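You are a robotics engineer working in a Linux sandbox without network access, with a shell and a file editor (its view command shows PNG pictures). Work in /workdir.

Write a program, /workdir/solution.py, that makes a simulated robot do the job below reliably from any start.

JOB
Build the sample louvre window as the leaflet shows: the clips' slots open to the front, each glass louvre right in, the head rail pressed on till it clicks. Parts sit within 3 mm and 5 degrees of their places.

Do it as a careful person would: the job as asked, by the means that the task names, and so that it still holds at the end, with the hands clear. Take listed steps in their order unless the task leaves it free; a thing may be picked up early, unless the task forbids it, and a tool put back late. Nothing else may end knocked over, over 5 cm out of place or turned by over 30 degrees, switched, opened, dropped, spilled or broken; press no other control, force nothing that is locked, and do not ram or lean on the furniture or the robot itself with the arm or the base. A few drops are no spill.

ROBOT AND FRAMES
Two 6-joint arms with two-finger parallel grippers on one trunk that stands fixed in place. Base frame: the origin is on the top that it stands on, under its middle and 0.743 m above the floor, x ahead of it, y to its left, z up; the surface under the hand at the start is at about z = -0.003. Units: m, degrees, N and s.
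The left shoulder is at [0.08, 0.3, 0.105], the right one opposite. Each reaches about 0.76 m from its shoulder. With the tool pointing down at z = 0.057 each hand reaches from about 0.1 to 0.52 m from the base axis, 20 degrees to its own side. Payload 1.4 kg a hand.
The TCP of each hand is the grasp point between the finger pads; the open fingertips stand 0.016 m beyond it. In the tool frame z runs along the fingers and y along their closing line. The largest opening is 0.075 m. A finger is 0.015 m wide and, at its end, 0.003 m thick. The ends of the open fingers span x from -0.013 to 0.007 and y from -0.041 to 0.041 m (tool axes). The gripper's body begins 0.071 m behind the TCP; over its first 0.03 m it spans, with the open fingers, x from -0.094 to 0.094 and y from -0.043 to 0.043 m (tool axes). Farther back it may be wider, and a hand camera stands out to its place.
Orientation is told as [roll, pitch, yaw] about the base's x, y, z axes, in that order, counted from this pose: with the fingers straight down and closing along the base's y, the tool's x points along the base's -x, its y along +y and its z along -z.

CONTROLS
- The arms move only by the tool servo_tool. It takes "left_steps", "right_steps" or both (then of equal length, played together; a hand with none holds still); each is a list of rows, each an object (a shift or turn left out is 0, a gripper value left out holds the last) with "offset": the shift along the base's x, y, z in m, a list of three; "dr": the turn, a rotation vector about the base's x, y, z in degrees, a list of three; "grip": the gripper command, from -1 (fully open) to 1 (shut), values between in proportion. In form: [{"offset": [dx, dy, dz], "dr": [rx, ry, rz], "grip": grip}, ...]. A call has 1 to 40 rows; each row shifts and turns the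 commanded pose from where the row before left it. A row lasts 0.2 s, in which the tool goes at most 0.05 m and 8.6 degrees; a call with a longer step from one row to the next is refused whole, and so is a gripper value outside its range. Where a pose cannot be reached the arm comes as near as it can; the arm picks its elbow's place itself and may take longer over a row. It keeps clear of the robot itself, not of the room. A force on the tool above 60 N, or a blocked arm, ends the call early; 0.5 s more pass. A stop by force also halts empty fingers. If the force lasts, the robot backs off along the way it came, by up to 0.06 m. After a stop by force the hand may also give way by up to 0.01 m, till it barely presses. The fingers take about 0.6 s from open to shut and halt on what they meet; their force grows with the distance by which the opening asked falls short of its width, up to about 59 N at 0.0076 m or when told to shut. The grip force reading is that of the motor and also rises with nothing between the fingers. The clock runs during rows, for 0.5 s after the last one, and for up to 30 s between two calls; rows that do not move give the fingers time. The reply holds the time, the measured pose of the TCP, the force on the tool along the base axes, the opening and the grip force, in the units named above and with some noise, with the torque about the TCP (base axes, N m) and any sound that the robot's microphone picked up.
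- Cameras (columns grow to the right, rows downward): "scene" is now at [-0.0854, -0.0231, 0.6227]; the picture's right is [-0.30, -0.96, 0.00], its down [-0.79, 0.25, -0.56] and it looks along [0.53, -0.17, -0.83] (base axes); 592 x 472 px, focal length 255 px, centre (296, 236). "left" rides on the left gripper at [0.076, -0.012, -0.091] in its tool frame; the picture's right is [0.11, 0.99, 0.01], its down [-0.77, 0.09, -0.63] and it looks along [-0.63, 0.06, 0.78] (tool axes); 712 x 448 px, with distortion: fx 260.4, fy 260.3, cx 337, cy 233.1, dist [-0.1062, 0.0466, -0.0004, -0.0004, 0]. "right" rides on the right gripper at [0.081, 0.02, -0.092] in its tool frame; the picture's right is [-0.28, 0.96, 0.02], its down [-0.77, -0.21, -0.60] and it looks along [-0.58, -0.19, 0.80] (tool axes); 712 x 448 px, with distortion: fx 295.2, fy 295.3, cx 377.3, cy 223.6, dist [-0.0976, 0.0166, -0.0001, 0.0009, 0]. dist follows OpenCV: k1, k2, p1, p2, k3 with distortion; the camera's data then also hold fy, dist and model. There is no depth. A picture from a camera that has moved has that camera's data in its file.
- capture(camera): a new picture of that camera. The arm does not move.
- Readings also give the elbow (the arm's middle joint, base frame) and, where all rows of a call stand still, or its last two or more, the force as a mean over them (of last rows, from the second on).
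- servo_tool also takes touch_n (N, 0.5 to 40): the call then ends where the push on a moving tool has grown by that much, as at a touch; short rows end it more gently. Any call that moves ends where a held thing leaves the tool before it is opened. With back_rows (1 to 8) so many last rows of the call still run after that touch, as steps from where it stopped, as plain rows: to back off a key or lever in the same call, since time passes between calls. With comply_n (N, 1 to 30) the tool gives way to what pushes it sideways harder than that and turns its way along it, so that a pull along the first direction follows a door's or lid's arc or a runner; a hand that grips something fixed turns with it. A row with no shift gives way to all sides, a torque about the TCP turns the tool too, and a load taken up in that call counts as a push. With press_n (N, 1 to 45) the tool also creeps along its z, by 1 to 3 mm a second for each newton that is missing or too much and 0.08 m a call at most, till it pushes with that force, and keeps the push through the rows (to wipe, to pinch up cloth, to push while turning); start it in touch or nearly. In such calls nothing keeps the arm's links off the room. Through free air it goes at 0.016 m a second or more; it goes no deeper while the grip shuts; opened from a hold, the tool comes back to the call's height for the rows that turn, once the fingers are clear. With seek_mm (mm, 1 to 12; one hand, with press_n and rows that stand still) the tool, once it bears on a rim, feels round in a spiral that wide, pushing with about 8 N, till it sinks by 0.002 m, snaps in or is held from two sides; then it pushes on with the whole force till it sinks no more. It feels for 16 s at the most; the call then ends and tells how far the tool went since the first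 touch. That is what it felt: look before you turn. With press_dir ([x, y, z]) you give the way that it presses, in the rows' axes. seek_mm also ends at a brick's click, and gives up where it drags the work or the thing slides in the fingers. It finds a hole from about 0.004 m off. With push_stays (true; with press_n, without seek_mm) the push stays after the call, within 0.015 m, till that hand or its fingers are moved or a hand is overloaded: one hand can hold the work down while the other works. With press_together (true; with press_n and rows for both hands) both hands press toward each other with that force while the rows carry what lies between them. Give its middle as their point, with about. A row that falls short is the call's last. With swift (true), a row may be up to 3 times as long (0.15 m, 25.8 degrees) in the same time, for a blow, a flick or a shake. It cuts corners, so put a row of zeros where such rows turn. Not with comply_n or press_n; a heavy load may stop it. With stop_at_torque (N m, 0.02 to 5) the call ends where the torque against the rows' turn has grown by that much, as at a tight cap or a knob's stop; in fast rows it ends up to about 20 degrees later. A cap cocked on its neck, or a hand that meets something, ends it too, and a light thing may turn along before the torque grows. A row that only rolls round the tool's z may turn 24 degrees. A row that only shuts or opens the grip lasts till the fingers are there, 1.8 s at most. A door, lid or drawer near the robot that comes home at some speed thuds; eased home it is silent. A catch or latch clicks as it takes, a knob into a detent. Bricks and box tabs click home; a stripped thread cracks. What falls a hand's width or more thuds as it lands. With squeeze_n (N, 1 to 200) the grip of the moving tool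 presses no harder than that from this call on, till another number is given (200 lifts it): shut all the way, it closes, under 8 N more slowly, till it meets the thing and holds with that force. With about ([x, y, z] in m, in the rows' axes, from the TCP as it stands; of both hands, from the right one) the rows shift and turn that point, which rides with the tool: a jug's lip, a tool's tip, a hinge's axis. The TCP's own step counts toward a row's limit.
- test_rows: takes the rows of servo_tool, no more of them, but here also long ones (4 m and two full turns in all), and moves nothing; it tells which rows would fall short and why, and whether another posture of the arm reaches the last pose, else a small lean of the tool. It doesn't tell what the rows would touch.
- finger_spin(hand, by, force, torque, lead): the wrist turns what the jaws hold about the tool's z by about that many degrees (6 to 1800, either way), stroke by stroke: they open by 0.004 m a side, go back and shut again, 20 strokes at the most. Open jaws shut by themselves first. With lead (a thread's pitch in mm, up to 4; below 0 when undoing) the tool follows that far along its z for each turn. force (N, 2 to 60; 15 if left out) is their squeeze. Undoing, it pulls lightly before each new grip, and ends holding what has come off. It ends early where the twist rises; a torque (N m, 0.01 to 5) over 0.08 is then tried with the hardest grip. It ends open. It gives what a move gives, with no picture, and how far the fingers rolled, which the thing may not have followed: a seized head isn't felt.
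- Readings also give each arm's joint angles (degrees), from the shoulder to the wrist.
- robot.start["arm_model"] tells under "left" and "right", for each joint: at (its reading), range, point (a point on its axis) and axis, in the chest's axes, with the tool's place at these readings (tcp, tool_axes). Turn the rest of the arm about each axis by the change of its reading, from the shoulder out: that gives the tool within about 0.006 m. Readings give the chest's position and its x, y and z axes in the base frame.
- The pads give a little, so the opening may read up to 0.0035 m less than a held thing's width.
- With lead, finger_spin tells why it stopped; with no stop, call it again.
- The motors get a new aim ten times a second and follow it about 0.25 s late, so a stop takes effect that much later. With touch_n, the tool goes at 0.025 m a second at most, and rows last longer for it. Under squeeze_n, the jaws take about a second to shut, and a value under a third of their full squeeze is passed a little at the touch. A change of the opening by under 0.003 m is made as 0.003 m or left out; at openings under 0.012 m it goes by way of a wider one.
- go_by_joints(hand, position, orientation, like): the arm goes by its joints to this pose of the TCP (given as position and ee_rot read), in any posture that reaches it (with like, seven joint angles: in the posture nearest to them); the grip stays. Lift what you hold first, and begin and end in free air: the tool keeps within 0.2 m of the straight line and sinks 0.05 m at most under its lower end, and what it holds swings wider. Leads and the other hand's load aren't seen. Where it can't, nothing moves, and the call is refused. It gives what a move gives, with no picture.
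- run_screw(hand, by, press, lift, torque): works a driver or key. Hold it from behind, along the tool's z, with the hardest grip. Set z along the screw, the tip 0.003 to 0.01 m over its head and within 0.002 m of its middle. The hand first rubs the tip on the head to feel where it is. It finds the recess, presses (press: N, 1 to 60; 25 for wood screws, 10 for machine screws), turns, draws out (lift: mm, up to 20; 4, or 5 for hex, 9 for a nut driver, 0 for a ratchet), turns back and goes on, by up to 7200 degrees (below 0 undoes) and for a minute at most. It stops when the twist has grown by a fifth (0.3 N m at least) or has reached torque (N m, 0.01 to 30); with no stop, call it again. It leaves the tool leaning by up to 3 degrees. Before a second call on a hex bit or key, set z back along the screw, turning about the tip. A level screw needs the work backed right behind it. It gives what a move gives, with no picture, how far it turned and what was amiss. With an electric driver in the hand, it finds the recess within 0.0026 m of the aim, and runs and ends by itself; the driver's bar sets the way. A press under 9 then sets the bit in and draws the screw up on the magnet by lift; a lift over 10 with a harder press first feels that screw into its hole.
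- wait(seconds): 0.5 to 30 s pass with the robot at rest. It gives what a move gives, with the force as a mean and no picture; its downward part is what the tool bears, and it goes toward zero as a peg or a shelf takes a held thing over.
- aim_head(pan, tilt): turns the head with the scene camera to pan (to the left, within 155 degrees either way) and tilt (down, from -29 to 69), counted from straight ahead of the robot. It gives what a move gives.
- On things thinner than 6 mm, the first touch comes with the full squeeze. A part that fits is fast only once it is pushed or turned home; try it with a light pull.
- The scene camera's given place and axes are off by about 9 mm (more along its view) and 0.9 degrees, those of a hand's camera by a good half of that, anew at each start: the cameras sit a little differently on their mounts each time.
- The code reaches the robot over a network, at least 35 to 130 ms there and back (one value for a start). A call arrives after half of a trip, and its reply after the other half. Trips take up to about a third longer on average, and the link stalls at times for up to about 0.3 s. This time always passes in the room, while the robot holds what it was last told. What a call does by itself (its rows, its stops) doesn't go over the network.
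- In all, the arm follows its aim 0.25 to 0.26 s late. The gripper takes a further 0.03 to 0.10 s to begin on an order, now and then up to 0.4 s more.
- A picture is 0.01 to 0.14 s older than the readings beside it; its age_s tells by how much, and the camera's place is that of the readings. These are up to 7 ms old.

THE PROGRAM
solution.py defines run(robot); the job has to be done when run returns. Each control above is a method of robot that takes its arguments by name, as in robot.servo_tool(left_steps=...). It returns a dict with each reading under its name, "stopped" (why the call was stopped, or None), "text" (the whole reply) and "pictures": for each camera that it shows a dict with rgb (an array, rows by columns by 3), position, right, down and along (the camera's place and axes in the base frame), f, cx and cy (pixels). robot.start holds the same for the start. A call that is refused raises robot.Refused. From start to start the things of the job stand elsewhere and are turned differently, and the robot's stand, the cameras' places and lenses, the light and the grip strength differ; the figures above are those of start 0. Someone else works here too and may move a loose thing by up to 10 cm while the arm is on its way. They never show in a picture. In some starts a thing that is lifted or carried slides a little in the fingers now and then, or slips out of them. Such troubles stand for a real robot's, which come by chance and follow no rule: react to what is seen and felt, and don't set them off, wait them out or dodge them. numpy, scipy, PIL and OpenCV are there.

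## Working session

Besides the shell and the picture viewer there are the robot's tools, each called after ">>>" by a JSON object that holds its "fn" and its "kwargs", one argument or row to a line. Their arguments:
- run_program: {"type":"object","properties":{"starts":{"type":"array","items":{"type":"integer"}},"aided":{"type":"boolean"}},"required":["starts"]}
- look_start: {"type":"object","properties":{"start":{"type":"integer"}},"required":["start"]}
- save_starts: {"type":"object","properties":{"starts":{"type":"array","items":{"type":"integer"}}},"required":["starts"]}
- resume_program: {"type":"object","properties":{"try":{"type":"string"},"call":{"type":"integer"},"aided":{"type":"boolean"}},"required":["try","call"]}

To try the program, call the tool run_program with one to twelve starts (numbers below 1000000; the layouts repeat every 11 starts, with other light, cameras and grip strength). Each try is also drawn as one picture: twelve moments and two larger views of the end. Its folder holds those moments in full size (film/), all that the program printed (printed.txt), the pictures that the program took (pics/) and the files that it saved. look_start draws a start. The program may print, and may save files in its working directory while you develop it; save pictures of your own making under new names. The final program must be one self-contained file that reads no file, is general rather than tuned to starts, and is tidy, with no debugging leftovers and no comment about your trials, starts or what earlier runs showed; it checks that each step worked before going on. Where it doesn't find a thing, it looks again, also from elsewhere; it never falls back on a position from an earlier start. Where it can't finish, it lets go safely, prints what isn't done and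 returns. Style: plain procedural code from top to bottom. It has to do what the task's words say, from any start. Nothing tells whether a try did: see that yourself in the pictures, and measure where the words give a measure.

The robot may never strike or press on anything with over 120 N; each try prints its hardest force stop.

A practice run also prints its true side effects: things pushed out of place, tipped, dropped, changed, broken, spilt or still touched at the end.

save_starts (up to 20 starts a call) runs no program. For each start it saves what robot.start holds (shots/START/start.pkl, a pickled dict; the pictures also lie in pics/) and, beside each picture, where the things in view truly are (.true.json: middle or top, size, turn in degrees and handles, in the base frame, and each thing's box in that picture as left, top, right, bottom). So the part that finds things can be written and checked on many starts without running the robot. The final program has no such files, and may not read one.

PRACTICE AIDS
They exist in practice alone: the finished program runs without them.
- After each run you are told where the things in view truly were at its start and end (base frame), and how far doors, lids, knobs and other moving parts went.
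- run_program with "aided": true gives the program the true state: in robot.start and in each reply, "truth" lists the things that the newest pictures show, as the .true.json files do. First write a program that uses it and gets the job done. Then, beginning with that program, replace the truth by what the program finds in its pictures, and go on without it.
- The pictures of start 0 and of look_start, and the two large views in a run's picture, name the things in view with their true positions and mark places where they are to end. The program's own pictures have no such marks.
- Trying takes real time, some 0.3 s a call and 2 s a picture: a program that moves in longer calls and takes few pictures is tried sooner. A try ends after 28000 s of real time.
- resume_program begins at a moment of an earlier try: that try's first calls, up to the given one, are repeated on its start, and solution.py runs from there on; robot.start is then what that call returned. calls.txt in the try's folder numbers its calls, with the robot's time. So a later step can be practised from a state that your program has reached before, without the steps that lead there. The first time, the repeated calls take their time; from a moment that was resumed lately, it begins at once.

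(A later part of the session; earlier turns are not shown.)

```bash
cd /workdir && cat src/e.py
```

```text
# ------------------------------------------------------------------ finding the things


def of_kind(*kinds):
    return [t for t in W.things if any(t.kind is kind for kind in kinds)]


def spare(*kinds):
    return [t for t in of_kind(*kinds) if t.on is not W.frame]


def middle(thing):
    return apply(place(thing), thing.kind.middle * size(thing))


def raise_arms():
    for arm in W.arms:
        x, y, _ = tool(arm)[:3, 3] - arm.shoulder
        glide(arm, *[aloft(arm, np.degrees(np.arctan2(y, x)), np.hypot(x, y), height, tilt)
                     for height, tilt in ((160, 8), (240, 28), (360, 52))])
        rest(arm)


def tones(shot, thing, points):
    """The picture's logarithmic colours at points of a thing, and which of them are in view."""
    m, lens = relative(shot, thing, W.x), camera(shot)
    at = pixels(shot, apply(m, points))
    seen = (in_picture(shot, at) & ~behind_boxes(thing.kind.boxes[:2], points, inv(m)[:3, 3])
            & ~covered(apply(place(thing), points * size()), lens[:3, 3], [thing]))
    tone = cv2.remap(shot.tone, np.float32([at]), None, cv2.INTER_LINEAR, borderMode=cv2.BORDER_REPLICATE)
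    return 2 * np.log(tone[0]), seen


def letter_fits(shot, clip):
    """How well an L and an R fit the top of a clip; middling if that is out of view."""
    points, fits = grid(np.arange(3.5, 14, 0.5), np.arange(-6, 6.6, 0.5), 20), []
    tone, seen = tones(shot, clip, points)
    level = np.c_[points[:, :2], np.ones(len(points))]
    ink = level @ np.linalg.lstsq(level, tone[:, 1], rcond=None)[0] - tone[:, 1]
    if not seen.all() or ink.std() < 0.02:
        return [0.15 if seen.all() else 0.4] * 2
    blur = 0.4 + 0.5 * norm(camera(shot)[:3, 3] - middle(clip)) / shot.lens[0, 0]
    for kind in (LEFT_CLIP, RIGHT_CLIP):
        stroke = np.linspace(kind.letter[:-1], kind.letter[1:], 15).reshape(-1, 2)
        gaps = (cdist(points[:, :2] + d, stroke).min(1) for d in grid((-0.7, 0, 0.7), (-0.7, 0, 0.7)))
        fits.append(max(np.corrcoef(ink, np.exp(-(gap / blur) ** 2 / 2))[0, 1] for gap in gaps))
    note("letter", np.round(fits, 2))  # dev
    return fits


def read_letter(shot, clip):
    """The kind of a clip by the letter on its top, or None if that can't be read."""
    left, right = letter_fits(shot, clip)
    if max(left, right) > 0.72 and abs(left - right) > 0.17:
        return LEFT_CLIP if left > right else RIGHT_CLIP
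    return None


def nose_evidence(shot):
    """Above zero if the sill's nose is on the side where the estimate has it."""
    evidence = 0
    for side in (-1, 1):
        rows = [tones(shot, W.frame, grid(range(-90, 91, 6), side * y, z))
                for y, z in ((28, 19), (38, 16), (10, 32))]
        seen = np.all([row[1] for row in rows], 0)
        if seen.sum() > 8:
            nose, base, sill = (np.median(row[0][seen] @ (1, -1, 0)) for row in rows)
            evidence -= side * (np.clip((nose - base) / max(sill - base, 0.1), 0, 1) - 0.5)
    note("nose", round(evidence, 2))  # dev
    return evidence


def adopt(shot, kind, at, sigmas):
    """Adds a thing that was found, if its edges bear it out."""
    thing = new_thing(kind, None, at, sigmas)
    if observe(shot, thing) and (kind is not CLIP or read_letter(shot, thing)):
        return thing
    W.things.pop()
    W.x, W.cov = W.x[:-6], W.cov[:-6, :-6]
    return None


def frame_likeness(shot, scale):
    W.x[W.size] = np.log(scale)
    return max([rate for rate, _ in find(shot, FRAME)], default=0)


def find_big_things():
    """Finds the frame, the louvres' stand and the rail from the head, anew if the left hand doesn't agree."""
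    blank = W.x.copy(), W.cov.copy()
    for pan, tilt in ((-15, 55), (0, 45), (-30, 45), (15, 60)) * 2:
        W.robot.aim_head(pan=pan, tilt=tilt)
        shot = take(None)
        if not W.things:
            W.x[W.size] = np.log(max((0.93, 1, 1.07), key=lambda scale: frame_likeness(shot, scale)))
        for kind in (FRAME, FULL_STAND, RAIL):
            for rate, at in [] if of_kind(kind) else find(shot, kind):
                if rate > 0.25 and adopt(shot, kind, at, loose(12, 3)):
                    break
        if len(W.things) == 3:
            W.frame, W.stand, W.rail = (of_kind(kind)[0] for kind in (FRAME, FULL_STAND, RAIL))
            W.front, W.unseen, W.hints = 0, 50, [at[:3, 3] for _, at in find(shot, CLIP, most=12)]
            if sum(study(look(W.left, middle(W.frame), 320, Y + Z, thing=W.frame, whim=3000)) for _ in range(5)) > 2:
                return
            rest(W.left)
            W.x, W.cov, W.things = blank[0].copy(), blank[1].copy(), []
    raise Lost("the frame, the louvres and the head rail were not all found")


def climb(merit, tries, steps):
    """The best merit and its try, by breeding from ever fewer of the best tries."""
    for keep in (300, 200, 150, 100, 70, 50, 35, 25, 15, 10, 5, 3, 1):
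        rates = np.concatenate([merit(part) for part in np.array_split(tries, 20)])
        best = tries[np.argsort(-rates)[:keep]]
        scatter = W.random.normal(0, steps, (1500, len(steps))) * W.random.uniform(0.2, 1.2, (1500, 1))
        tries = np.r_[best, np.resize(best, scatter.shape) + scatter]
    return rates.max(), best[0]


def find_leaflet(views):
    """Adds the leaflet, so that the arms keep clear of it, where its print fits all these pictures."""
    points = grid(range(-204, 205, 17), 0, range(5, 300, 15))
    pattern = (box_distance(LEAFLET_INK, points) < 0) * 1.0
    pattern = (pattern - pattern.mean()) / pattern.var() / len(points)

    def standing(tries):
        return place(None) @ spin(Z, tries[:, 2], tries[:, :3] * (1, 1, 0)) @ spin(X, -30)

    def contrast(tries):
        at = apply(standing(tries), points * tries[:, 3, None, None])
        return np.mean([lookup(shot, shot.ink, pixels(shot, apply(inv(lens), at))) @ pattern
                        for shot, lens in views], 0)

    tries = W.random.uniform((150, -700, 90, 0.9), (800, -300, 200, 1.1), (30000, 4))
    rate, best = climb(contrast, tries, (7, 7, 1.5, 0.015))
    note("leaflet", round(rate, 2), best)  # dev
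    if rate > 0.25:
        leaflet = new_thing(LEAFLET, None, standing(best[None])[0], loose(8, 2))
        leaflet.size = unknowns([0.02])[0]
        W.x[leaflet.size] = np.log(best[3])


def clips_missing():
    return min(len(of_kind(LEFT_CLIP)), len(of_kind(RIGHT_CLIP))) < 4


def sight_frame(shot):
    """Observes the frame from a hand. If it fits better elsewhere, the arm is farther off than it was thought."""
    seen, cov = observe(shot, W.frame), W.cov.copy()
    for share in (0.25, 0.6) if seen is False else ():
        doubt(shot.arm, share * shot.arm.sigmas)
        fitted = fit(shot, W.frame, *expect(shot, W.frame)[:2])
        if fitted and fitted.match > 0.52 and fitted.count > 200 and observe(shot, W.frame):
            return True
    W.cov = cov
    return seen


def study(shot):
    """Checks the known things in a picture of the survey and adds new clips. True if the frame was seen."""
    if shot is None:
        return False
    seen = bool(sight_frame(shot))
    if seen:
        W.front += nose_evidence(shot)
    if W.front < 0:
        W.frame.pose, W.front = W.frame.pose @ spin(Z, 180), -W.front
    for thing in W.things:
        if thing is not W.frame and thing.kind is not LEAFLET:
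            observe(shot, thing)
    for rate, at in find(shot, CLIP, most=5) if clips_missing() else ():
        close = norm(at[:3, 3] - camera(shot)[:3, 3]) < 1.3 * shot.lens[0, 0]
        if rate > 0.3 and room(at[None, :3, 3], 0)[0] > 10:
            clip = close and adopt(shot, CLIP, at, loose(4, 4))
            if clip:
                clip.kind = read_letter(shot, clip)
            elif rate > 0.45:
                W.hints.append(at[:3, 3])
    return seen


def find_clips():
    """Looks closely at each hint of a clip, twice at most, and then all over the table."""
    spots, visited = list(grid((600, 450, 150, 300, 750, 60), (-300, -100, -450, 80, 200), 20)), np.zeros((0, 3))
    while clips_missing():
        if not spots or len(visited) > 70:
            raise Lost("not all of the clips were found")
        spot = (W.hints or spots).pop(0)
        visits = (norm(visited - spot, axis=1) < 30).sum()
        if visits < 2 and room(spot[None], 0)[0] > 10:
            visited = np.r_[visited, [spot]]
            note("hint", spot)  # dev
            shots = (look(arm, spot, 220, whim=30) for arm in W.arms[::1 if visits and spot[1] > -100 else -1])
            shot = next(filter(None, shots), None)
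            study(shot)
            if shot and shot.arm is W.left:
                rest(W.left)


def survey():
    """Finds all things and, by seeing them from many sides, the errors of both arms."""
    raise_arms()
    find_big_things()
    views = []
    for x, y, dx in grid((430, 280, 600), (-540, -400), (0.3, -0.1)):
        shot = None if of_kind(LEAFLET) else look(W.left, (x, y, 100), 560, (dx, 1, 0.6), 25)
        if shot:
            study(shot)
            views.append((shot, camera(shot)))
            if len(views) > 1:
                find_leaflet(views[-2:])
    for distance in (260, 200):
        study(look(W.left, middle(W.stand), distance, thing=W.stand, whim=300))
    rest(W.left)
    for distance in (380, 380, 340, 300, 300):
        study(look(W.right, middle(W.frame), distance, cone=55, thing=W.frame, whim=3000))
    study(look(W.right, middle(W.rail), 280, thing=W.rail))
    find_clips()
    W.stand.kind, W.unseen = STAND, -50
    for y in STAND_SLOTS:
        new_thing(LOUVRE, W.stand, place(W.stand) @ pose(np.array([0, y, 43]) * size()), (1, 0.7, 0.3, 1, 0.2, 0.3))
    feet = [apply(place(t), t.kind.corners * size(t) * (0.6 if t is W.rail else 1))[:, :2]
            for t in of_kind(FRAME, STAND, RAIL, LEFT_CLIP, RIGHT_CLIP, LEAFLET)]
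    W.top = cv2.convexHull(np.float32(np.vstack(feet + [grid(0, (-380, 350))])))
    rest(W.right)


def open_side(thing):
    """Whence a thing is seen best: from above, and the frame also from its broad side."""
    across = place(thing)[:3, 1]
    return Z + across * np.sign(across[1]) * (thing is W.frame)


def views_round(thing):
    """Pictures of a thing's last place, of its surroundings and then of the whole table."""
    height, distance, cone = (90, 400, 35) if thing is W.frame else (20, 250, 60)
    near = middle(thing) * (1, 1, 0) + grid((0, -90, 90), (0, -90, 90), height)
    yield from map(take, W.arms)
    for i, point in enumerate(np.r_[near, grid((300, 500, 120, 680), (-350, -150, 50, -500, 200), height)]):
        if i == (0 if thing is W.frame else 2):
            for arm in W.arms:
                rest(arm)
            yield take(None)
        arm = W.left if point[1] > 50 or thing is W.frame else W.right
        yield look(arm, point, distance, open_side(thing), cone, thing, 60)


def close_look(thing, distance, side=Z, cone=50):
    """A picture of a thing by the nearer hand, or else the other one, or None."""
    at, across = middle(thing), place(thing)[:3, 0] * (thing.kind.radius > 60)
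    shots = (look(arm, at, distance, side, cone, thing, 60, across) for arm in W.arms[::1 if at[1] > 50 else -1])
    return next(filter(None, shots), None)


def turn_letter_out(clip, shot):
    """Settles by its letter, or else its slot, which way round a clip lies. False if it is not that clip."""
    lead, looks = 0, 0
    for side in np.array([Z, -Z, X, Z + Y, -Z - Y, X]) @ place(clip)[:3, :3].T:
        for sign in (1, -1) if shot and observe(shot, clip, loose(3, 3)) else ():
            if read_letter(shot, clip):
                return read_letter(shot, clip) is clip.kind
            fitted = fit(shot, clip, *expect(shot, clip)[:2])
            lead += sign * ((fitted.match if fitted else 0.5) + max(letter_fits(shot, clip)) / 3)
            clip.pose, looks = clip.pose @ spin(X, 180), looks + (sign > 0)
        note("lead", lead)  # dev
        if abs(lead) > 0.25:
            break
        shot = close_look(clip, 190, side * (1, 1, 0) + Z, 35 + 25 * abs(side[2]))
    clip.pose = clip.pose @ spin(X, 180 * (lead < 0))
    return abs(lead) > 0.25 or looks > 1


def unsure(thing, at):
    """Uncertainty of a thing just found at this pose; a small one may lean on what it touches."""
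    leans = len(thing.kind.faces) > 1 and room(apply(at, thing.kind.points * size()), 0, [thing]).min() < 4
    return (5, 5, 3, 5, 5, 4) if leans else loose(5, 4)


def make_out(shot, thing, last, reach):
    """Puts a lost thing where it fits this picture best, within that reach. False if it fits nowhere."""
    kind, spot, merits = thing.kind, middle(thing), []
    if thing is not W.frame:
        observe(shot, W.frame)
    least, count, match = (0.08, 150, 0.5) if thing is W.frame else (0.25, 40, 0.55)  # louvres hide much of the frame
    put(thing, None, pose(-1000 * Z), loose(4, 4))
    for rate, at in [f for face in kind.faces for f in find(shot, kind, face, 3, spot, reach) if f[0] > least]:
        if len(kind.faces) == 1 and at[:3, 0] @ last[:3, 0] < 0:
            at = at @ spin(Z, 180)
        put(thing, None, at, unsure(thing, at))
        fitted = fit(shot, thing, *expect(shot, thing)[:2])
        if fitted and fitted.count > count and fitted.match > match:
            merits.append((fitted.match + rate / 3 + 0.04 * at[2, 2], at))
    note("cands", np.round([m[0] for m in merits], 2))  # dev
    at = max(merits, key=lambda merit: merit[0])[1] if merits else last
    put(thing, None, at, unsure(thing, at))
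    return bool(merits) and observe(shot, thing)


def stray_glass(shot):
    """How well each pixel would lie on, and how badly beside, a louvre that is not yet accounted for."""
    glass, known = shot.colours["cyan"][0], np.ones(shot.last[::-1] + 1, np.uint8)
    at, _, hidden = on_table(shot, 4, 32)
    known[2:-2, 2:-2] = 0
    known[tuple(at[hidden].astype(int).T[::-1])] = 1
    known = cv2.dilate(known, np.ones((7, 7)))
    return [cv2.GaussianBlur(np.where(known, level, glass), (0, 0), 2) for level in (0.35, 0)]


def search_louvre(louvre):
    """Finds a fallen louvre: back where it was taken, or, however it lies, by its colour from several sides."""
    last, spot, views = place(louvre), middle(louvre) * (1, 1, 0) + 40 * Z, []
    core = grid(range(-92, 93, 23), 0, (-29, 0, 29)) * size()
    halo = np.r_[grid(range(-90, 91, 45), 0, (-44, 44)), grid((-106, 106), 0, (-25, 0, 25))] * size()

    def lying(tries):
        return place(None) @ spin(Z, tries[:, 5], tries[:, :3]) @ spin(Y, tries[:, 4]) @ spin(X, tries[:, 3])

    def merit(tries):
        return np.mean([lookup(shot, image, pixels(shot, apply(inv(lens) @ lying(tries), points))).mean(1) * weight
                        for shot, lens, images in views
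                        for image, points, weight in zip(images, (core, halo), (2, -1))], 0) * (tries[:, 0] > 50)

    def lies_at(at, shot, side):
        put(louvre, None, at, (4, 4, 4, 4, 4, 2))
        shot = observe(shot, louvre) and (close_look(louvre, 230, side, 30) or close_look(louvre, 280, side, 60))
        return shot and observe(shot, louvre)

    for turn in range(0, 1700, 100):
        put(louvre, None, pose(-1000 * Z), loose(4, 4))
        side = apply(spin(Z, turn), (0.5, 0, 1))
        shots = ((cone < 30 or rest(other_arm(arm))) and look(arm, spot, 300, side, cone, W.stand)
                 for cone in (22, 40) for arm in W.arms)
        shot, places = next(filter(None, shots), None), [place(louvre.home[0]) @ louvre.home[1]]
        if shot is None:
            continue
        observe(shot, W.frame)
        views.append((shot, camera(shot), stray_glass(shot)))
        if len(views) > 2:
            tries = W.random.uniform((-160, -160, 0, 0, -12, 0), (160, 160, 80, 180, 12, 180), (40000, 6))
            tries[:, :2] += spot[:2]
            rate, best = climb(merit, tries, (8, 8, 6, 8, 3, 5))
            note("glass", round(rate, 2), best)  # dev
            if rate > 0.5:
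                places, spot = [lying(best[None])[0], *places], best[:3] * (1, 1, 0) + 40 * Z
        if any(lies_at(at, shot, apply(spin(Z, 150), side)) for at in places):
            note("found", middle(louvre), place(louvre)[2, :3])  # dev
            return
    put(louvre, None, last, loose(4, 4))
    raise Lost("a fallen louvre is not to be found")


def search_stand(louvre):
    """Finds a louvre farther along its slot, or else the whole stand at another place."""
    if not observe(take(W.left), louvre, (30, 1, 0.5, 1, 0.3, 0.5)):
        W.stand.kind = loaded_stand([t.pose[1, 3] / size() for t in W.things if t.on is W.stand])
        rest(W.left)
        if not make_out(take(None), W.stand, place(W.stand), 250):
            search(W.stand)
        W.stand.kind = STAND


def search(thing):
    """Finds a thing again that isn't where it was thought to be."""
    note("search", thing.kind.name, middle(thing))  # dev
    if thing.kind is LOUVRE:
        return search_stand(thing) if thing.on is W.stand else search_louvre(thing)
    last, radius = place(thing), thing.kind.radius
    for i, shot in enumerate(views_round(thing)):
        if shot and make_out(shot, thing, last, radius + (110 if i < 7 else 1000)):
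            shot = close_look(thing, 170 + radius, open_side(thing), 35 if thing is W.frame else 65)
            if shot and make_out(shot, thing, last, radius + 10) and (
                    not hasattr(thing.kind, "letter") or turn_letter_out(thing, shot)):
                note("found", middle(thing), turn_of(place(thing)))  # dev
                return
        put(thing, None, last, loose(4, 4))
    raise Lost("the " + thing.kind.name + " is not to be found")
```

```bash
cd /workdir && cat src/d.py && sed -n '/^def fit/,$p' src/c.py
```

```text
# ------------------------------------------------------------------ moving

POLE = np.array([(0, 0, 20, 60), (0, 0, 55, 55)] + [(-z / 10, 0, z, 38) for z in range(100, 600, 35)], float)
PLATES = np.array([(-20, 70, -400, -200, -10, 22), (-20, 70, 200, 400, -10, 22)], float)
STIFFNESS = np.array([24, 24, 24, 3, 3, 3])  # N mm per square degree
FRICTION = np.array([0.17, 0.33, 0.3, 0.33, 0.25, 0.25])  # what each joint trails by as it moves
MOST_TRIM = np.array([5, 5, 5, 14, 14, 10])
JOINT_COST = np.array([1, 1, 1, 0.6, 0.5, 0.25])


def room(centres, radii, skip=(), most=55):
    """Free space between each ball and the things on the table."""
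    gap, radii = np.full(len(centres), float(most)), np.broadcast_to(radii, len(centres))
    for thing in W.things:
        if not among(thing, skip):
            at, s = place(thing), size(thing)
            near = norm(centres - apply(at, thing.kind.middle * s), axis=1) < thing.kind.radius * s + most + radii
            if near.any():
                d = box_distance(thing.kind.hull * s, apply(inv(at), centres[near])) - radii[near]
                gap[near] = np.minimum(gap[near], d)
    return gap


def clearance(arm, q, width=None, skip=()):
    """Least free space round the arm and its load for each row of joint readings."""
    centres, radii = balls(arm, q, width)
    load = held(arm)
    if load and not among(load, skip):
        points = np.r_[load.kind.corners, load.kind.points[::8]] * size()
        carried = links(arm, q, W.x)[-1] @ inv(tool(arm)) @ place(load)
        centres = np.concatenate([centres, apply(carried, points)], 1)
        radii, skip = np.r_[radii, np.zeros(len(points))], (*skip, load)
    own = norm(centres[:, 19:, None] - centres[:, None, :7], axis=3) - radii[19:, None] - radii[:7]
    lens = box_distance(PLATES, apply(chain(arm, q)[-1] @ arm.mount, -14 * Z)) - 52
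    centres, radii, other = centres[:, 4:], radii[4:], other_arm(arm)
    fixed = np.r_[np.column_stack(balls(other, other.q)), POLE]
    flat, flat_radii = centres.reshape(-1, 3), np.tile(radii, len(q))
    boxes = np.r_[PLATES, [(W.unseen / 1.6, 1000, -1000, 1000, -100, W.unseen)]]
    gap = np.minimum.reduce([(cdist(flat, fixed[:, :3]) - fixed[:, 3]).min(1), box_distance(boxes, flat),
                             flat[:, 2] - place(None)[2, 3]]) - flat_radii
    gap = np.minimum(gap, room(flat, flat_radii, skip))
    return np.minimum.reduce([gap.reshape(len(q), -1).min(1), own.min((1, 2)), lens])


def apart(arm, q, other_q):
    """Least distance between the two arms at these joint readings."""
    (a, a_radii), (b, b_radii) = balls(arm, q), balls(other_arm(arm), other_q)
    return (cdist(a, b) - a_radii[:, None] - b_radii).min()


def start_afresh(arm):
    """Counts the next rows from where the arm is, as it didn't get to where it was sent."""
    arm.trim = np.zeros(6)
    arm.command = order(arm, arm.q)


def servo(arm, rows, **options):
    """Runs rows of the servo tool and takes in the readings. False if it was stopped."""
    reply = W.robot.servo_tool(**{arm.name + "_steps": rows}, **options)
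    W.heard += str(reply.get("heard") or "")
    for each in W.arms:
        each.width, each.force = reply[each.name + "_width"] * 1000, np.array(reply[each.name + "_force"])
        moved(each, read_tool(reply, each.name))
    short = reply["stopped"] or any("out of reach" in key for key in reply)
    if short:
        start_afresh(arm)
    for thing in filter(None, map(held, W.arms)):
        if thing.on.width < 1:
            put(thing, None, resting(thing.kind, middle(thing)[:2], yaw_of(place(thing))), loose(4, 4))
            W.fallen.append(thing)
            raise Trouble("the " + thing.kind.name + " slipped out of the fingers")
    return not short


def send(arm, commands, still=1, **options):
    """Runs the tool through commanded poses and some rows of standing still."""
    poses = np.array([arm.command, *commands])
    steps = minus(poses[1:], poses[:-1]) if len(commands) else []
    rows = [{"offset": (s[:3] / 1000).tolist(), "dr": s[3:].tolist()} for s in steps]
    rows += [{"offset": [0, 0, 0]}] * still
    arm.command = poses[-1]
    return all(servo(arm, rows[i:i + 40], **options) for i in range(0, len(rows), 40))


def set_opening(arm, width, **options):
    for _ in range(3):
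        if servo(arm, [{"grip": float(np.clip(1 - width / 37.5, -1, 1))}], **options):
            return


def line(a, b, step=25.0, turn=6.0):
    d = minus(b, a)
    count = int(max(norm(d[:3]) / step, norm(d[3:]) / turn)) + 1
    return plus(a, np.outer(np.arange(1, count + 1) / count, d))


def give(arm, q, point):
    """How far each joint gives way to one newton that pushes this point of the tool upward."""
    heights = np.array([apply(chain(arm, q + d)[-1], point)[2] for d in np.eye(7, 6)])
    return (heights[:6] - heights[6]) / STIFFNESS


def order(arm, q):
    """The tool command for these joint readings, allowing for the sag under the hand's load."""
    load = held(arm)
    if load:
        q = q + load.kind.weight * size() ** 3 * give(arm, q, load.pose[:3, 3])
    return chain(arm, np.minimum(q + arm.trim, HIGHEST - 0.5))[-1]


def follow(arm, way, **options):
    """Takes the arm through these joint readings, leading each joint by what it trails by."""
    commands, lead = [arm.command], np.zeros(6)
    for q, change in zip(way, np.diff(np.r_[[arm.q], way], axis=0)):
        lead = np.clip(lead + change / 0.15, -1, 1)
        commands += list(line(commands[-1], order(arm, q + lead * FRICTION), 45, 8.3))
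    return send(arm, commands[1:], **options)


def glide(arm, *targets, step=25.0, **options):
    """Moves the tool along straight lines."""
    poses = [tool(arm)]
    for target in targets:
        poses += list(line(poses[-1], target, step, min(step, 6)))
    return follow(arm, solve(arm, np.array(poses[1:])), **options)


def settle(arm, target, tolerance=1.5, rounds=3):
    """After a move to a target in free air: adds to the commands what the soft joints fall short by."""
    for left in range(rounds, -1, -1):
        miss = minus(target, tool(arm))
        arm.trim = arm.trim + 0.4 * np.clip(solve(arm, target) - arm.q, -1.5, 1.5)
        if not left or max(norm(miss[:3]), 1.5 * norm(miss[3:])) < tolerance or not glide(arm, target, step=4):
            return


def between(a, b, step):
    return np.linspace(a, b, int(norm((b - a) * JOINT_COST) / step) + 2)


def route(arm, goal, gap):
    """Corners of a free way in joint space, or None."""
    start = arm.q
    ends = np.array([start, goal])
    need = min(gap, clearance(arm, ends).min() - 2)
    if clearance(arm, between(start, goal, 2)).min() > need:
        return ends
    share = np.clip(W.random.uniform(-0.3, 1.3, (600, 4)), 0, 1)
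    share[::2, 1:3] = share[::2, :1]
    nodes = start + share[:, [0, 1, 1, 1, 2, 2]] * (goal - start)
    nodes[:, 1:5] += share[:, 3:] ** 2 * (resting_joints(arm) - nodes)[:, 1:5]
    nodes += W.random.normal((0, -0.6, -0.3, -0.5, 0, 0), 1, (600, 6)) * W.random.uniform(2, 25, (600, 1))
    nodes = nodes[leeway(nodes) > 4]
    nodes = nodes[abs(angles(arm, chain(arm, nodes)[-1]) - nodes).max(1) < 1]
    nodes = np.r_[ends, nodes[clearance(arm, nodes) > gap + 3]]
    cost, free = cdist(nodes * JOINT_COST, nodes * JOINT_COST) + 5, set()
    for _ in range(400):
        before = dijkstra(cost, indices=1, return_predecessors=True)[1]
        if before[0] < 0:
            break
        way = [0]
        while way[-1] != 1:
            way.append(before[way[-1]])
        for a, b in zip(way, way[1:]):
            if (a, b) not in free and clearance(arm, between(nodes[a], nodes[b], 2)).min() <= need:
                cost[a, b] = cost[b, a] = np.inf
                cost[max(a, b)] += 3
                break
            free.add((a, b))
        else:
            return nodes[way]
    return None


def travel(arm, goal):
    """Takes the arm to these joint readings, round whatever is in the way."""
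    for _ in range(2):
        way = next((w for w in (route(arm, goal, gap) for gap in (22, 22, 16, 10)) if w is not None), None)
        if way is None or leeway(goal) < 0:
            break
        steps = np.concatenate([between(a, b, 4)[1:] for a, b in zip(way, way[1:])])
        if follow(arm, steps, still=2) and abs(goal - arm.q).max() < 5:
            arm.trim = arm.trim + 0.6 * np.clip(goal - arm.q, -1.5, 1.5)
            if abs(goal - arm.q).max() > 2.5 or abs(arm.trim).max() > 2.5: note("off", arm.name, goal - arm.q, arm.trim)  # dev
            return True
        print("afresh", arm.name, goal - arm.q)  # dev
        start_afresh(arm)
    return False


def aloft(arm, bearing, reach, height, tilt):
    """A tool pose in the arm's own upright plane, with the fingers tilted outward."""
    return spin(Z, bearing, arm.shoulder * (1, 1, 0)) @ spin(Y, 180 - tilt, (reach, 0, height))


def resting_joints(arm):
    return solve(arm, aloft(arm, 5 if arm is W.right else -15, 260, 360, 52))


def rest(arm):
    return travel(arm, resting_joints(arm))


def hides(arm, q, thing):
    """Whether, at these joint readings, a hand's fingers would hide much of a thing from its camera."""
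    if thing is None:
        return False
    eye = (links(arm, q, W.x)[-1] @ arm.mount)[:3, 3]
    return behind_balls(*balls(arm, q), apply(place(thing), thing.kind.points * size()), eye).mean() > 0.25


def look(arm, target, distance, side=Z, cone=50, thing=None, whim=5, across=0 * X, askance=0):
    """A picture of a point, taken by that hand from about that distance and side, or None."""
    other, lenses = other_arm(arm), pose(turn=Rotation.random(6000, W.random).as_rotvec(degrees=True))
    aside = W.random.uniform(-askance, askance, len(lenses))
    back = apply(lenses @ spin(Y, aside), (0, 0.25, -0.97))
    off = np.degrees(np.arccos(np.clip(back @ side / norm(side), -1, 1)))
    lenses[:, :3, 3] = target + back * distance * W.random.uniform(0.9, 1.15, (len(back), 1))
    q = solve(arm, lenses @ inv(arm.mount))
    cost = norm((q - arm.q) * JOINT_COST, axis=1) / 2 + off + abs(aside) / 2 + whim * W.random.random(len(q))
    ranks = np.argsort(cost + 150 * abs(lenses[:, :3, 1] @ across))
    for i in ranks[((leeway(q) > 4) & (q[:, 1] > -25) & (off < cone))[ranks]][:150]:
        gap = min(clearance(arm, q[[i]])[0], apart(arm, q[i], other.q if other.bound is None else other.bound))
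        hidden = covered(target + grid((-10, 10), (-10, 10), 10), lenses[i, :3, 3], whole(thing), [other]).any()
        if gap > 25 and not hidden and not hides(arm, q[i], held(other)) and travel(arm, q[i]):
            return take(arm)
    return None
def fit(shot, thing, expected, cov):
    """Lays a thing's edges on the picture. None if too little of it is in view."""
    kind, which = thing.kind, in_view(shot, thing, expected)
    if len(which) < 25:
        return None
    m = rough_fit(shot, kind, expected, cov, which)
    which = in_view(shot, thing, m)
    if len(which) < 25:
        return None
    noise = (0.13 + (0.25 * shot.lens[0, 0] / norm(apply(m, kind.middle))) ** 2) * max(1, len(which) / 60) ** 0.75
    for reach in (3, 2, 2, 1.5):
        at, normals = outline(shot, m, kind, which)
        offsets, strength = edge_offsets(shot, at, normals, reach)
        nudged = pixels(shot, apply(plus(m, np.eye(6) / 100), kind.points[which]))
        slopes, step = ((nudged - at) * normals).sum(2) * 100, np.zeros(6)
        for _ in range(4):
            miss = offsets - step @ slopes
            weights = np.minimum(strength / 0.6, 1) ** 2 / (1 + (miss * 4 / reach) ** 2) / noise
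            information = slopes * weights @ slopes.T
            step = np.linalg.solve(information + inv(cov),
                                   slopes @ (weights * offsets) - inv(cov) @ minus(m, expected))
        m = plus(m, step)
    miss = offsets - step @ slopes
    hits = (strength > 0) * np.exp(-(miss / 0.7) ** 2)
    ends = hits[kind.directions[which, 0] == 0]  # the long edges alone would also match a shifted thing
    return SimpleNamespace(pose=m, information=information, pull=slopes @ (weights * miss), count=len(which),
                           match=min(hits.mean(), 0.1 + 1.2 * ends.mean() if len(ends) > 9 else 1))


def linearised(shot, thing, x):
    m = relative(shot, thing, x)
    return m, minus(relative(shot, thing, x + np.eye(len(x)) / 1000), m).T * 1000


MODEL_ERROR = np.diag(np.square([0.15, 0.15, 0.3, 0.1, 0.1, 0.1]))


def expect(shot, thing):
    """A thing's pose before the camera, its uncertainty, and how it hangs on the unknowns."""
    expected, slopes = linearised(shot, thing, W.x)
    return expected, slopes @ W.cov @ slopes.T + 4 * MODEL_ERROR, slopes


def observe(shot, thing, sigmas=None):
    """Corrects the estimate by one thing in a picture, allowing for a move of that size.

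    True if the thing is there, False if it isn't, None if its place is out of view.
    """
    expected, cov, slopes = expect(shot, thing)
    found = fit(shot, thing, expected, cov)
    if found is None:
        return None
    if sigmas is not None:
        shifts = slopes[:, thing.index] * sigmas
        other = fit(shot, thing, expected, cov + shifts @ shifts.T)
        found = other if other and other.match > found.match + 0.1 else found
    surprise = minus(found.pose, expected)
    surprise = surprise @ inv(cov) @ surprise
    trace(shot, thing, found, surprise)  # dev
    tracked = surprise <= 15 and sigmas is not None and thing is not W.frame
    if found.match < (0.38 if tracked else 0.45) or (surprise > 25 and sigmas is None):
        return False
    if surprise > 15 and sigmas is not None:
        doubt(thing, sigmas)

    soften = inv(np.eye(6) + found.information @ MODEL_ERROR)
    information, x = soften @ found.information, W.x
    for _ in range(3):
        m, slopes = linearised(shot, thing, x)
        gain = W.cov @ slopes.T @ inv(np.eye(6) + information @ slopes @ W.cov @ slopes.T)
        x = W.x + gain @ (soften @ found.pull + information @ (minus(found.pose, m) + slopes @ (x - W.x)))
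    cov = W.cov - gain @ information @ slopes @ W.cov
    W.x, W.cov = x, (cov + cov.T) / 2
    return True


def resting(kind, spots, yaws, face=np.eye(4), scale=None):
    """Poses of a thing that lies on the table, turned onto that face."""
    low = apply(face, kind.points)[:, 2].min() * (scale or size())
    return place(None) @ spin(Z, yaws, np.insert(np.asarray(spots, float), 2, -low, -1)) @ face


def tint(shot, kind, face, scale, tries):
    """How well the colours on and round a thing fit, for each try (x, y, yaw)."""
    m = inv(camera(shot)) @ spin(Z, tries[:, 2], tries * (1, 1, 0))
    core = apply(resting(kind, (0, 0), 0, face, scale), kind.core * scale)
    on, beside = (lookup(shot, colour, pixels(shot, apply(m, points))).mean(1)
                  for colour, points in zip(shot.colours[kind.colour], (core, kind.halo * scale)))
    return on * (0.3 + 0.7 * beside)


def likeness(shot, kind, face, scale, tries, reach):
    """How well edges and colours fit, for each try (x, y, yaw)."""
    m = inv(camera(shot)) @ resting(kind, tries[:, :2], tries[:, 2], face, scale)
    m[:, :3, 3] /= scale
    which = np.linspace(0, len(kind.points) - 1, 150).astype(int)
    eyes = inv(m)[:, :3, 3]
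    _, first, group = np.unique(np.round(eyes / norm(eyes, axis=1)[:, None] * 5) @ (1, 11, 121),
                                return_index=True, return_inverse=True)
    shown = np.array([~behind_boxes(kind.boxes, kind.points[which], eye) for eye in eyes[first]])[group]
    edges = (nearness(shot, *outline(shot, m, kind, which), reach) * shown).sum(1) / (shown.sum(1) + 1)
    return edges * np.sqrt(tint(shot, kind, face, scale, tries))


def find(shot, kind, face=np.eye(4), most=2, spot=0 * X, reach=np.inf):
    """The likeliest poses of things of this kind on the free table round a spot, with their likeness."""
    scale, lens = size(), camera(shot)
    step, turn, period = kind.spacing
    height = apply(resting(kind, (0, 0), 0, face, scale), kind.core[0] * scale)[2]
    points = grid(range(0, 860, step), range(-800, 360, step), height)
    at = pixels(shot, apply(inv(lens), points))
    points = points[in_picture(shot, at) & (lookup(shot, shot.colours[kind.colour][0], at) > 0.4)]
    points = points[(norm(points - spot, axis=1) < reach) & (box_distance(PLATES, points) > 8)]
    points = points[room(points, 0) > 8]
    points = points[~covered(points, lens[:3, 3])]
    if not len(points):
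        return []
    yaws = np.arange(0, period, turn)
    tries = points[:, None] - apply(spin(Z, yaws) @ face, kind.core[0] * scale)
    tries[..., 2] = yaws
    tries, results, what = tries.reshape(-1, 3), [], (shot, kind, face, scale)
    merit = np.concatenate([tint(*what, part) for part in np.array_split(tries, 10)])
    tries = tries[np.argsort(-merit)[:3000 * most]]
    merit = np.concatenate([likeness(*what, part, 4) for part in np.array_split(tries, most)])
    while len(tries) and len(results) < most:
        best = tries[merit.argmax()]
        far = norm(tries[:, :2] - best[:2], axis=1) > 34
        tries, merit = tries[far], merit[far]
        for width in (1, 0.5, 0.25):
            near = best + np.r_[[(0, 0, 0)], W.random.normal(size=(150, 3)) * (step, step, turn) * width]
            rates = likeness(*what, near, 2.5)
            best = near[rates.argmax()]
        results.append((rates.max(), resting(kind, best[:2], best[2], face, scale)))
    return sorted(results, key=lambda result: -result[0])
```

```bash
cd /workdir && cat dev/rp.py dev/t6.py dev/mk.sh; ls; ls -d */076* 2>/dev/null; cat dev/drags.py
```

```text
# replay(run, ck): continue a run offline from a checkpoint, with that run's own code (own=True) or the present one
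exec(open('/workdir/dev/env.py').read())
sys.path.insert(0,'/workdir/dev');import lg
class Re:
    fake=1;Refused=KeyError
    def __init__(s,run,n):s.all=lg.load(run);s.P=lg.pics(run);s.log=s.all[:n+1];s.start=s.all[0][2]
    def __getattr__(s,name):
        def f(**k):
            i=len(s.log)
            if i>=len(s.all) or i>s.until:raise End
            n,kk,r=s.all[i];assert n==name and kk.get('camera')==k.get('camera') and ('left_steps' in k)==('left_steps' in kk),(i,n,name);s.log.append(s.all[i])
            return {'pictures':{k['camera']:dict(r['pictures'][k['camera']],rgb=cv2.imread(s.P[i])[:,:,::-1].copy())}} if n=='capture' else r
        return f
def replay(run,ck,until=9999,own=True):
    import re
    if own:exec(open(f'runs/{run}/solution.py').read().split('# ---- dev wrapper')[0],globals());_KINDS.update({k.name:k for k in(FRAME,CLIP,LEFT_CLIP,RIGHT_CLIP,LOUVRE,RAIL,STAND,FULL_STAND,LEAFLET)})
    n=int(re.search(rf'@(\d+) CHECKPOINT {ck}\n',open(f'runs/{run}/out.txt').read())[1]) if ck else 0
    R=Re(run,n);R.until=until
    restore(R,f'runs/{run}/ck_{ck}.pkl') if ck else begin(R)
def goto(i):
    "follow the log's readings up to call i and take that picture"
    R=W.robot
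    while len(R.log)<i:
        n,k,r=R.all[len(R.log)];R.log.append(0)
        if n!='capture':
            for a in W.arms:moved(a,read_tool(r,a.name));a.width=r[a.name+'_width']*1e3
    return take(getattr(W,R.all[i][1]['camera'],None))
def resumed(run,ck,until=9999,own=True):
    "replay a resumed run; ck = path of the checkpoint it began from"
    if own:exec(open(f'runs/{run}/solution.py').read().split('# ---- dev wrapper')[0],globals());_KINDS.update({k.name:k for k in(FRAME,CLIP,LEFT_CLIP,RIGHT_CLIP,LOUVRE,RAIL,STAND,FULL_STAND,LEAFLET)})
    R=Re(run,0);R.until=until;restore(R,'runs/'+ck)
def show(calls,z=1):
    "draw the fit in observe() at these calls"
    ims={}
    def trace(shot,t,f,su):
        i=len(W.robot.log)-1
        if i in calls:
            im=ims.setdefault(i,draw(shot,z,[]))
            for u in outline(shot,f.pose,t.kind,in_view(shot,t,f.pose))[0]:cv2.circle(im,tuple(np.round((u+.5)*z-.5).astype(int).tolist()),1,(0,255,255),-1)
    globals()['trace']=trace;return ims
def dump(name):
    "save the present state as /workdir/ck_<name>.pkl"
    import re
    w=open('/workdir/dev/wrap.py').read();g=globals();old=g['checkpoint']
    exec(re.search(r'^def checkpoint.*\n(?: .*\n)*',w,re.M)[0],g);g['checkpoint'](name);g['checkpoint']=old


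def run(robot):
    begin(robot)
    survey()
    checkpoint("survey")
    persist(turn_frame)
    checkpoint("frame")
    clear_hands()
cat src/*.py "$@" dev/wrap.py > solution.py
dev
log.pkl
out.txt
pics
runs
shots
solution.py
src
start0
runs/076_start119
runs/076_start120
runs/076_start124
runs/076_start130
runs/076_start131
runs/076_start135
runs/076_start142
runs/076_start146
import glob,re,sys
for d in sorted(glob.glob('runs/'+sys.argv[1]+'*')):
    try:t=open(d+'/out.txt').read()
    except: continue
    t=t.split('CHECKPOINT frame')[0]
    o=[];last=''
    for l in t.split('\n'):
        w=l.replace('True','').replace('False','').replace('[',' ').replace(']',' ').split()
        if len(w)>7 and w[1]=='drag':o.append(f'| n{w[2]} x{float(w[3]):.0f} z({float(w[6]):.1f},{float(w[7]):.1f})')
        elif len(w)>3 and w[1]=='picked' and w[2]=='frame':o.append(f'w{float(w[3]):.0f}')
        elif len(w)>7 and w[1]=='dragged':o.append(f'{last} ({float(w[2]):.0f},{float(w[3]):.0f},{float(w[7]):.0f})')
        elif len(w)>3 and w[1]=='search' and w[2]=='frame':o.append('S')
        if len(w)>3 and w[2].startswith('frame') and w[0][0]=='#':last=w[3]
    s=' '.join(o)
    if re.search(r'w(1\d|2[0-3])',s) or len(sys.argv)>2:print(d[5:],int(d.split('start')[1].split('_')[0])%11,s)
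```

```bash
cd /workdir && sed -n '/CHECKPOINT survey/,$p' runs/076_start142/out.txt | cut -c1-170 | head -70; echo; sed -n '/CHECKPOINT survey/,$p' runs/076_start124/out.txt | grep -v haul | cut -c1-150 | head -60
```

```text
  @49 CHECKPOINT survey
  @49 way [ 338.91 -163.97] 62.94178805789172 -153.99999999999997 1
  @49 shift left clip 111 right [ 242.81 -112.69   17.69] [120.  20.] -40.00000000000002
   #52 r left cl111 m0.02 n221 s0
  @52 search left clip [ 242.81 -112.69   17.69]
   #53 l frame80 m0.73 n100 s3
  @53 cands []
   #54 r frame80 m0.59 n186 s5
  @54 cands [1.06 0.83]
   #54 r left cl111 m0.79 n279 s4
   #56 r frame80 m0.77 n272 s4
  @56 cands [0.95 0.87]
   #56 r left cl111 m0.70 n224 s2
   #56 r left cl111 m0.71 n221 s1
  @56 letter [0.88 0.62]
  @56 letter [0.88 0.62]
  @56 found [ 330.59 -103.07   18.06] [  -0.03    0.01 -173.13]
  @58 drag 9 [115.75   0.   170.04] [ 0.59  0.   -0.81] right
   #61 r frame80 m0.54 n277 s1
  @63 picked frame 30.700000000000003 [-0.08 -0.37  0.58 -0.01 -0.02 -0.06]
   #64 r frame80 m0.56 n297 s0
  @64 grip [-0.19  0.01 -0.23 -0.11  0.12  0.01]
  @65 haul [-9.17  0.63  3.07  0.27 -0.07  4.25] [ 0.08  0.34 -0.27 -0.49  0.23  0.3 ] [3.  3.  1.1] 30.700000000000003
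  @66 haul [ 0.8   3.62  3.46  1.42 -0.46  0.82] [ 0.17 -0.13 -0.03  0.56 -1.02 -2.01] [2.  1.6 0.4] 31.0
  @67 haul [ 4.77  7.91  2.35  1.61 -1.31  0.66] [ 0.13 -0.23 -0.11  0.21 -1.77 -2.33] [2.  0.1 0.5] 30.900000000000002
  @68 haul [-0.56  6.73  3.05  1.37 -0.73  1.18] [ 0.3  -0.06 -0.42 -0.78 -2.23 -2.45] [ 0.  -2.4 -0.7] 30.900000000000002
  @69 haul [-2.09  3.18  3.28  0.91  0.08  0.57] [ 0.6  -0.13 -0.55 -1.2  -2.77 -2.81] [ 1.6 -1.8  0.3] 30.900000000000002
   #73 r frame80 m0.63 n239 s1
  @73 search frame [ 390.77 -150.88  101.05]
  @74 cands []
  @75 cands []
  @78 cands [1.1  0.99]
   #78 s frame80 m0.82 n509 s0
  @80 cands [1.01 0.94]
   #80 l frame80 m0.77 n751 s1
  @82 cands [0.96 0.78]
   #82 l frame80 m0.71 n694 s1
  @84 cands [0.96 0.91 0.9 ]
   #84 l frame80 m0.74 n749 s0
  @86 cands []
  @88 cands [0.89]
   #88 l frame80 m0.64 n600 s1
Traceback (most recent call last):
  File "solution.py", line 2212, in run
    try:_run(L)
        ~~~~^^^
  File "solution.py", line 2183, in run
    persist(turn_frame)
    ~~~~~~~^^^^^^^^^^^^
  File "solution.py", line 2139, in persist
    return step(*arguments)
  File "solution.py", line 1839, in turn_frame
    drag(way)
    ~~~~^^^^^
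  File "solution.py", line 1823, in drag
    search(frame)  # it may have twisted in the fingers, which one jamb alone doesn't show
    ~~~~~~^^^^^^^
  File "solution.py", line 1292, in search
    raise Lost("the " + thing.kind.name + " is not to be found")
<run_path>.Lost: the frame is not to be found

cpu 69 real 337 calls 89

  @49 CHECKPOINT survey
  @49 way [ 337.39 -139.85] 48.422136902375016 -149.99999999999997 3
  @49 shift left clip 98 left [361.43 -44.54  17.59] [120. 140.] -80.00000000000003
   #52 l left cl98 m0.69 n199 s2
  @54 picked left clip 35.8 [-0.09  1.3   2.23  0.1  -0.07 -0.34]
   #56 l left cl98 m0.62 n229 s1
  @56 grip [-0.18  0.75 -2.15 -0.03 -0.24  0.22]
   #58 l left cl98 m0.67 n244 s2
   #63 l left cl98 m0.67 n222 s3
  @64 shift right clip 111 right [ 567.11 -295.57   18.1 ] [ 280. -420.] -59.999999999999986
   #67 r right c111 m0.66 n242 s3
  @69 picked right clip 35.8 [ 0.04  0.09 -0.57  0.31 -0.28 -0.41]
   #71 r right c111 m0.65 n241 s1
  @71 grip [-0.74  0.16  0.54 -0.09 -0.41  0.31]
   #73 r right c111 m0.70 n236 s50
   #78 r right c111 m0.64 n242 s2
  @78 shift right clip 141 right [ 602.83 -190.37   18.24] [260.  20.] 80.0
   #81 r right c141 m0.58 n220 s1
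  @83 picked right clip 35.8 [ 0.74 -0.83  1.28 -0.08 -0.11  0.01]
   #85 r right c141 m0.59 n211 s1
  @85 grip [-1.59 -0.1  -1.75  0.24 -0.58  0.07]
   #87 r right c141 m0.59 n211 s1
   #92 r right c141 m0.57 n224 s1
  @94 drag 9 [121.73   0.   178.83] [ 0.77  0.   -0.64] right
   #97 r frame80 m0.56 n246 s31
  @99 picked frame 32.300000000000004 [-0.32 -0.35  0.49 -0.16  0.01 -0.07]
   #100 r frame80 m0.41 n300 s1
   #104 r frame80 m0.57 n257 s1
  @105 way [ 337.56 -139.75] 47.345892053249074 -149.99999999999997 0
  @107 drag 5 [-121.77    0.    178.89] [ 0.59  0.   -0.81] right
   #110 r frame80 m0.49 n466 s12
  @112 picked frame 32.300000000000004 [ 0.42  0.4   2.52 -0.19 -0.43  0.23]
   #113 r frame80 m0.53 n383 s4
  @113 grip [-1.07 -0.5   0.61  0.17 -1.26 -0.51]
   #122 r frame80 m0.48 n383 s7
  @122 search frame [ 495.06 -181.59  105.76]
  @123 cands []
  @124 cands []
  @127 cands [1.08 1.02 0.98]
   #127 s frame80 m0.80 n332 s0
  @129 cands [0.78]
   #129 r frame80 m0.56 n1069 s0
  @129 found [ 494.07 -182.37  105.74] [-0.   -0.   71.25]
  @129 dragged [ 11.7  -16.01   0.29   0.06   0.06  -3.2 ]
  @130 way [ 343.27 -185.55] 71.25391946663802 -158.0 0
  @132 drag 6 [121.77   0.   178.88] [ 0.77  0.   -0.64] right
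   #135 r frame80 m0.39 n251 s1
  @135 search frame [ 494.07 -182.37  105.74]
  @136 cands []
  @137 cands []
  @140 cands [1.08 1.   1.01]
   #140 s frame80 m0.81 n341 s0
  @142 cands [0.76]
   #142 r frame80 m0.56 n923 s1
  @142 found [ 496.3  -183.3   105.65] [-0.   -0.01 71.45]
  @143 way [ 343.33 -185.53] 71.44526982494914 -158.0 0
  @145 drag 1 [-121.75    0.    178.85] [ 0.41 -0.   -0.91] right
  @146 way [ 343.33 -185.53] 71.44526982494914 -158.0 0
  @148 drag 1 [-121.75    0.    178.85] [ 0.41 -0.   -0.91] right
  @149 way [ 343.33 -185.53] 71.44526982494914 -158.0 0
```

```bash
cd /workdir && python dev/drags.py 076 all | cut -c1-700; sed -n '/^def recover/,$p' src/g.py
```

```text
076_start119 9 | n20 x104 z(-0.8,0.0) w28 S m0.61 (-3,-7,-1) | n25 x104 z(-0.0,0.0) w28 S m0.66 (5,-8,-1)
076_start120 10 | n9 x116 z(0.6,0.0) S | n9 x116 z(0.8,0.0) S | n4 x-116 z(0.2,-0.0) w31 S m0.49 (5,-5,-0) | n19 x116 z(-0.8,0.0) w31 S m0.71 (1,-1,-1) | n25 x-116 z(-0.4,0.0) S | n25 x-116 z(-0.4,0.0) w31 | n25 x-116 z(-0.6,0.0) w31 | n25 x-116 z(-0.8,0.0) w31 S | n25 x116 z(-0.2,0.0) S | n25 x116 z(-0.4,0.0) S | n25 x116 z(-0.6,0.0) S | n24 x116 z(-0.8,0.0) w31 S m0.70 (1,-5,-2)
076_start124 3 | n9 x122 z(0.8,0.0) w32 | n5 x-122 z(0.6,0.0) w32 S m0.56 (12,-16,-3) | n6 x122 z(0.8,0.0) S | n1 x-122 z(0.4,-0.0) | n1 x-122 z(0.4,-0.0) | n1 x-122 z(0.4,-0.0) | n1 x-122 z(0.4,-0.0) | n1 x-122 z(0.4,-0.0) S | n1 x-122 z(0.4,-0.0) | n2 x-122 z(0.6,-0.0) w33 S m0.54 (8,-5,-2) | n1 x-122 z(0.6,-0.0) | n1 x-122 z(0.6,-0.0) | n1 x-122 z(0.6,-0.0) | n1 x-122 z(0.6,-0.0) | n1 x-122 z(0.6,-0.0) | n1 x-122 z(0.6,-0.0) S | n1 x-122 z(0.6,-0.0) | n1 x-122 z(0.6,-0.0) | n1 x-122 z(0.6,-0.0) | n1 x-122 z(0.6,-0.0) | n1 x-122 z(0.6,-0.0) | n1 x-122 z(0.6,-0.0) | n1 x-122 z(0.6,-0.0) | n1 x-122 z(0.6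,-0.0) S | n1 x-122 z(0.6,-0.0) | n1 x-122 z(0.6,-0.0) | n1 x-122 z(0.6,-0.0) | n1 x-122 
076_start130 9 | n20 x104 z(-0.8,0.0) w28 S m0.65 (-0,-1,-1) | n25 x104 z(-0.0,0.0) w28 S m0.66 (-4,-2,-0)
076_start131 10 | n10 x116 z(0.8,0.0) w31 S m0.70 (-2,-3,-0) | n25 x-116 z(-0.6,0.0) w31 S m0.65 (-4,1,-0)
076_start135 3 | n9 x121 z(0.8,0.0) w32 | n5 x-121 z(0.6,0.0) w32 S m0.63 (17,-13,-3) | n5 x121 z(0.8,0.0) w32 | n2 x-121 z(0.6,-0.0) w32 S m0.66 (9,-4,-1) | n1 x-121 z(0.6,-0.0) | n1 x-121 z(0.6,-0.0) | n1 x-121 z(0.6,-0.0) | n1 x-121 z(0.6,-0.0) S | n1 x-121 z(0.6,-0.0) | n1 x-121 z(0.6,-0.0) | n1 x-121 z(0.6,-0.0) | n1 x-121 z(0.6,-0.0) | n1 x-121 z(0.6,-0.0) | n1 x-121 z(0.6,-0.0) | n1 x-121 z(0.6,-0.0) | n1 x-121 z(0.6,-0.0) S | n1 x-121 z(0.6,-0.0) | n1 x-121 z(0.6,-0.0) | n1 x-121 z(0.6,-0.0) | n1 x-121 z(0.6,-0.0) | n1 x-121 z(0.6,-0.0) | n1 x-121 z(0.6,-0.0) | n1 x-121 z(0.6,-0.0) | n1 x-121 z(0.6,-0.0) S | n1 x-121 z(0.6,-0.0) | n1 x-121 z(0.6,-0.0) | n1 x-121 z(0.6,-0.0) | n1 x-12
076_start142 10 | n9 x116 z(0.6,0.0) w31 S
076_start146 3 | n9 x122 z(0.8,0.0) w32 | n5 x-122 z(0.6,0.0) w32 S m0.82 (15,-14,-7) | n6 x122 z(0.8,0.0) S | n2 x-122 z(0.4,-0.0) w32 S m0.64 (10,-7,-2) | n1 x-122 z(0.4,-0.0) | n1 x-122 z(0.4,-0.0) | n1 x-122 z(0.4,-0.0) | n1 x-122 z(0.4,-0.0) S | n1 x-122 z(0.4,-0.0) | n1 x-122 z(0.4,-0.0) | n1 x-122 z(0.4,-0.0) | n1 x-122 z(0.4,-0.0) | n1 x-122 z(0.4,-0.0) | n1 x-122 z(0.4,-0.0) | n1 x-122 z(0.4,-0.0) | n1 x-122 z(0.4,-0.0) S | n1 x-122 z(0.4,-0.0) | n1 x-122 z(0.4,-0.0) | n1 x-122 z(0.4,-0.0) | n1 x-122 z(0.4,-0.0) | n1 x-122 z(0.4,-0.0) | n1 x-122 z(0.4,-0.0) | n1 x-122 z(0.4,-0.0) | n1 x-122 z(0.4,-0.0) S | n1 x-122 z(0.4,-0.0) | n1 x-122 z(0.4,-0.0) | n1 x-122 z(0.4,-0.0) | n1 x-122
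def recover():
    """After a step has failed: finds what has fallen and the frame, and frees the hands for a new try."""
    for arm in W.arms:
        send(arm, [], still=3)
        if held(arm):
            observe(take(arm), held(arm), 3 * SLIP)
    search(W.frame)
    while W.fallen:
        search(W.fallen.pop())
    for arm in W.arms:
        if held(arm) and held(arm).kind is not LOUVRE:
            put_away(arm)
        rest(arm)


def persist(step, *arguments):
    for attempt in range(5):
        try:
            if attempt:
                recover()
            return step(*arguments)
        except Trouble as trouble:
            if attempt == 4:
                raise
            print("Trying again:", trouble)


def clear_hands():
    """Sets down whatever the hands still hold and takes them away from the work."""
    for arm in W.arms:
        try:
            if held(arm) and not put_away(arm):
                print("Still in the %s hand, for want of a safe place: a %s." % (arm.name, held(arm).kind.name))
            rest(arm)
        except (Trouble, Lost, W.robot.Refused) as trouble:
            print("While clearing the %s hand: %s." % (arm.name, trouble))


def run(robot):
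    begin(robot)
    try:
        survey()
        checkpoint("survey")  # dev
        persist(turn_frame)  # dev
        checkpoint("frame")  # dev
        for level in range(4):
            for kind in (LEFT_CLIP, RIGHT_CLIP):
                persist(fit_clip, kind, level)
                checkpoint(kind.name[0].upper() + str(level))  # dev
            persist(fit_louvre, level)
            checkpoint("G" + str(level))  # dev
        persist(fit_rail)
        persist(press_rail_home)
        print("The window is built.")
    except (Trouble, Lost, robot.Refused) as trouble:
        missing = [t.kind.name for t in spare(LEFT_CLIP, RIGHT_CLIP, LOUVRE, RAIL)]
        print("The window is not finished: %s. Parts found but not fitted: %s." % (trouble, missing))
    clear_hands()
```

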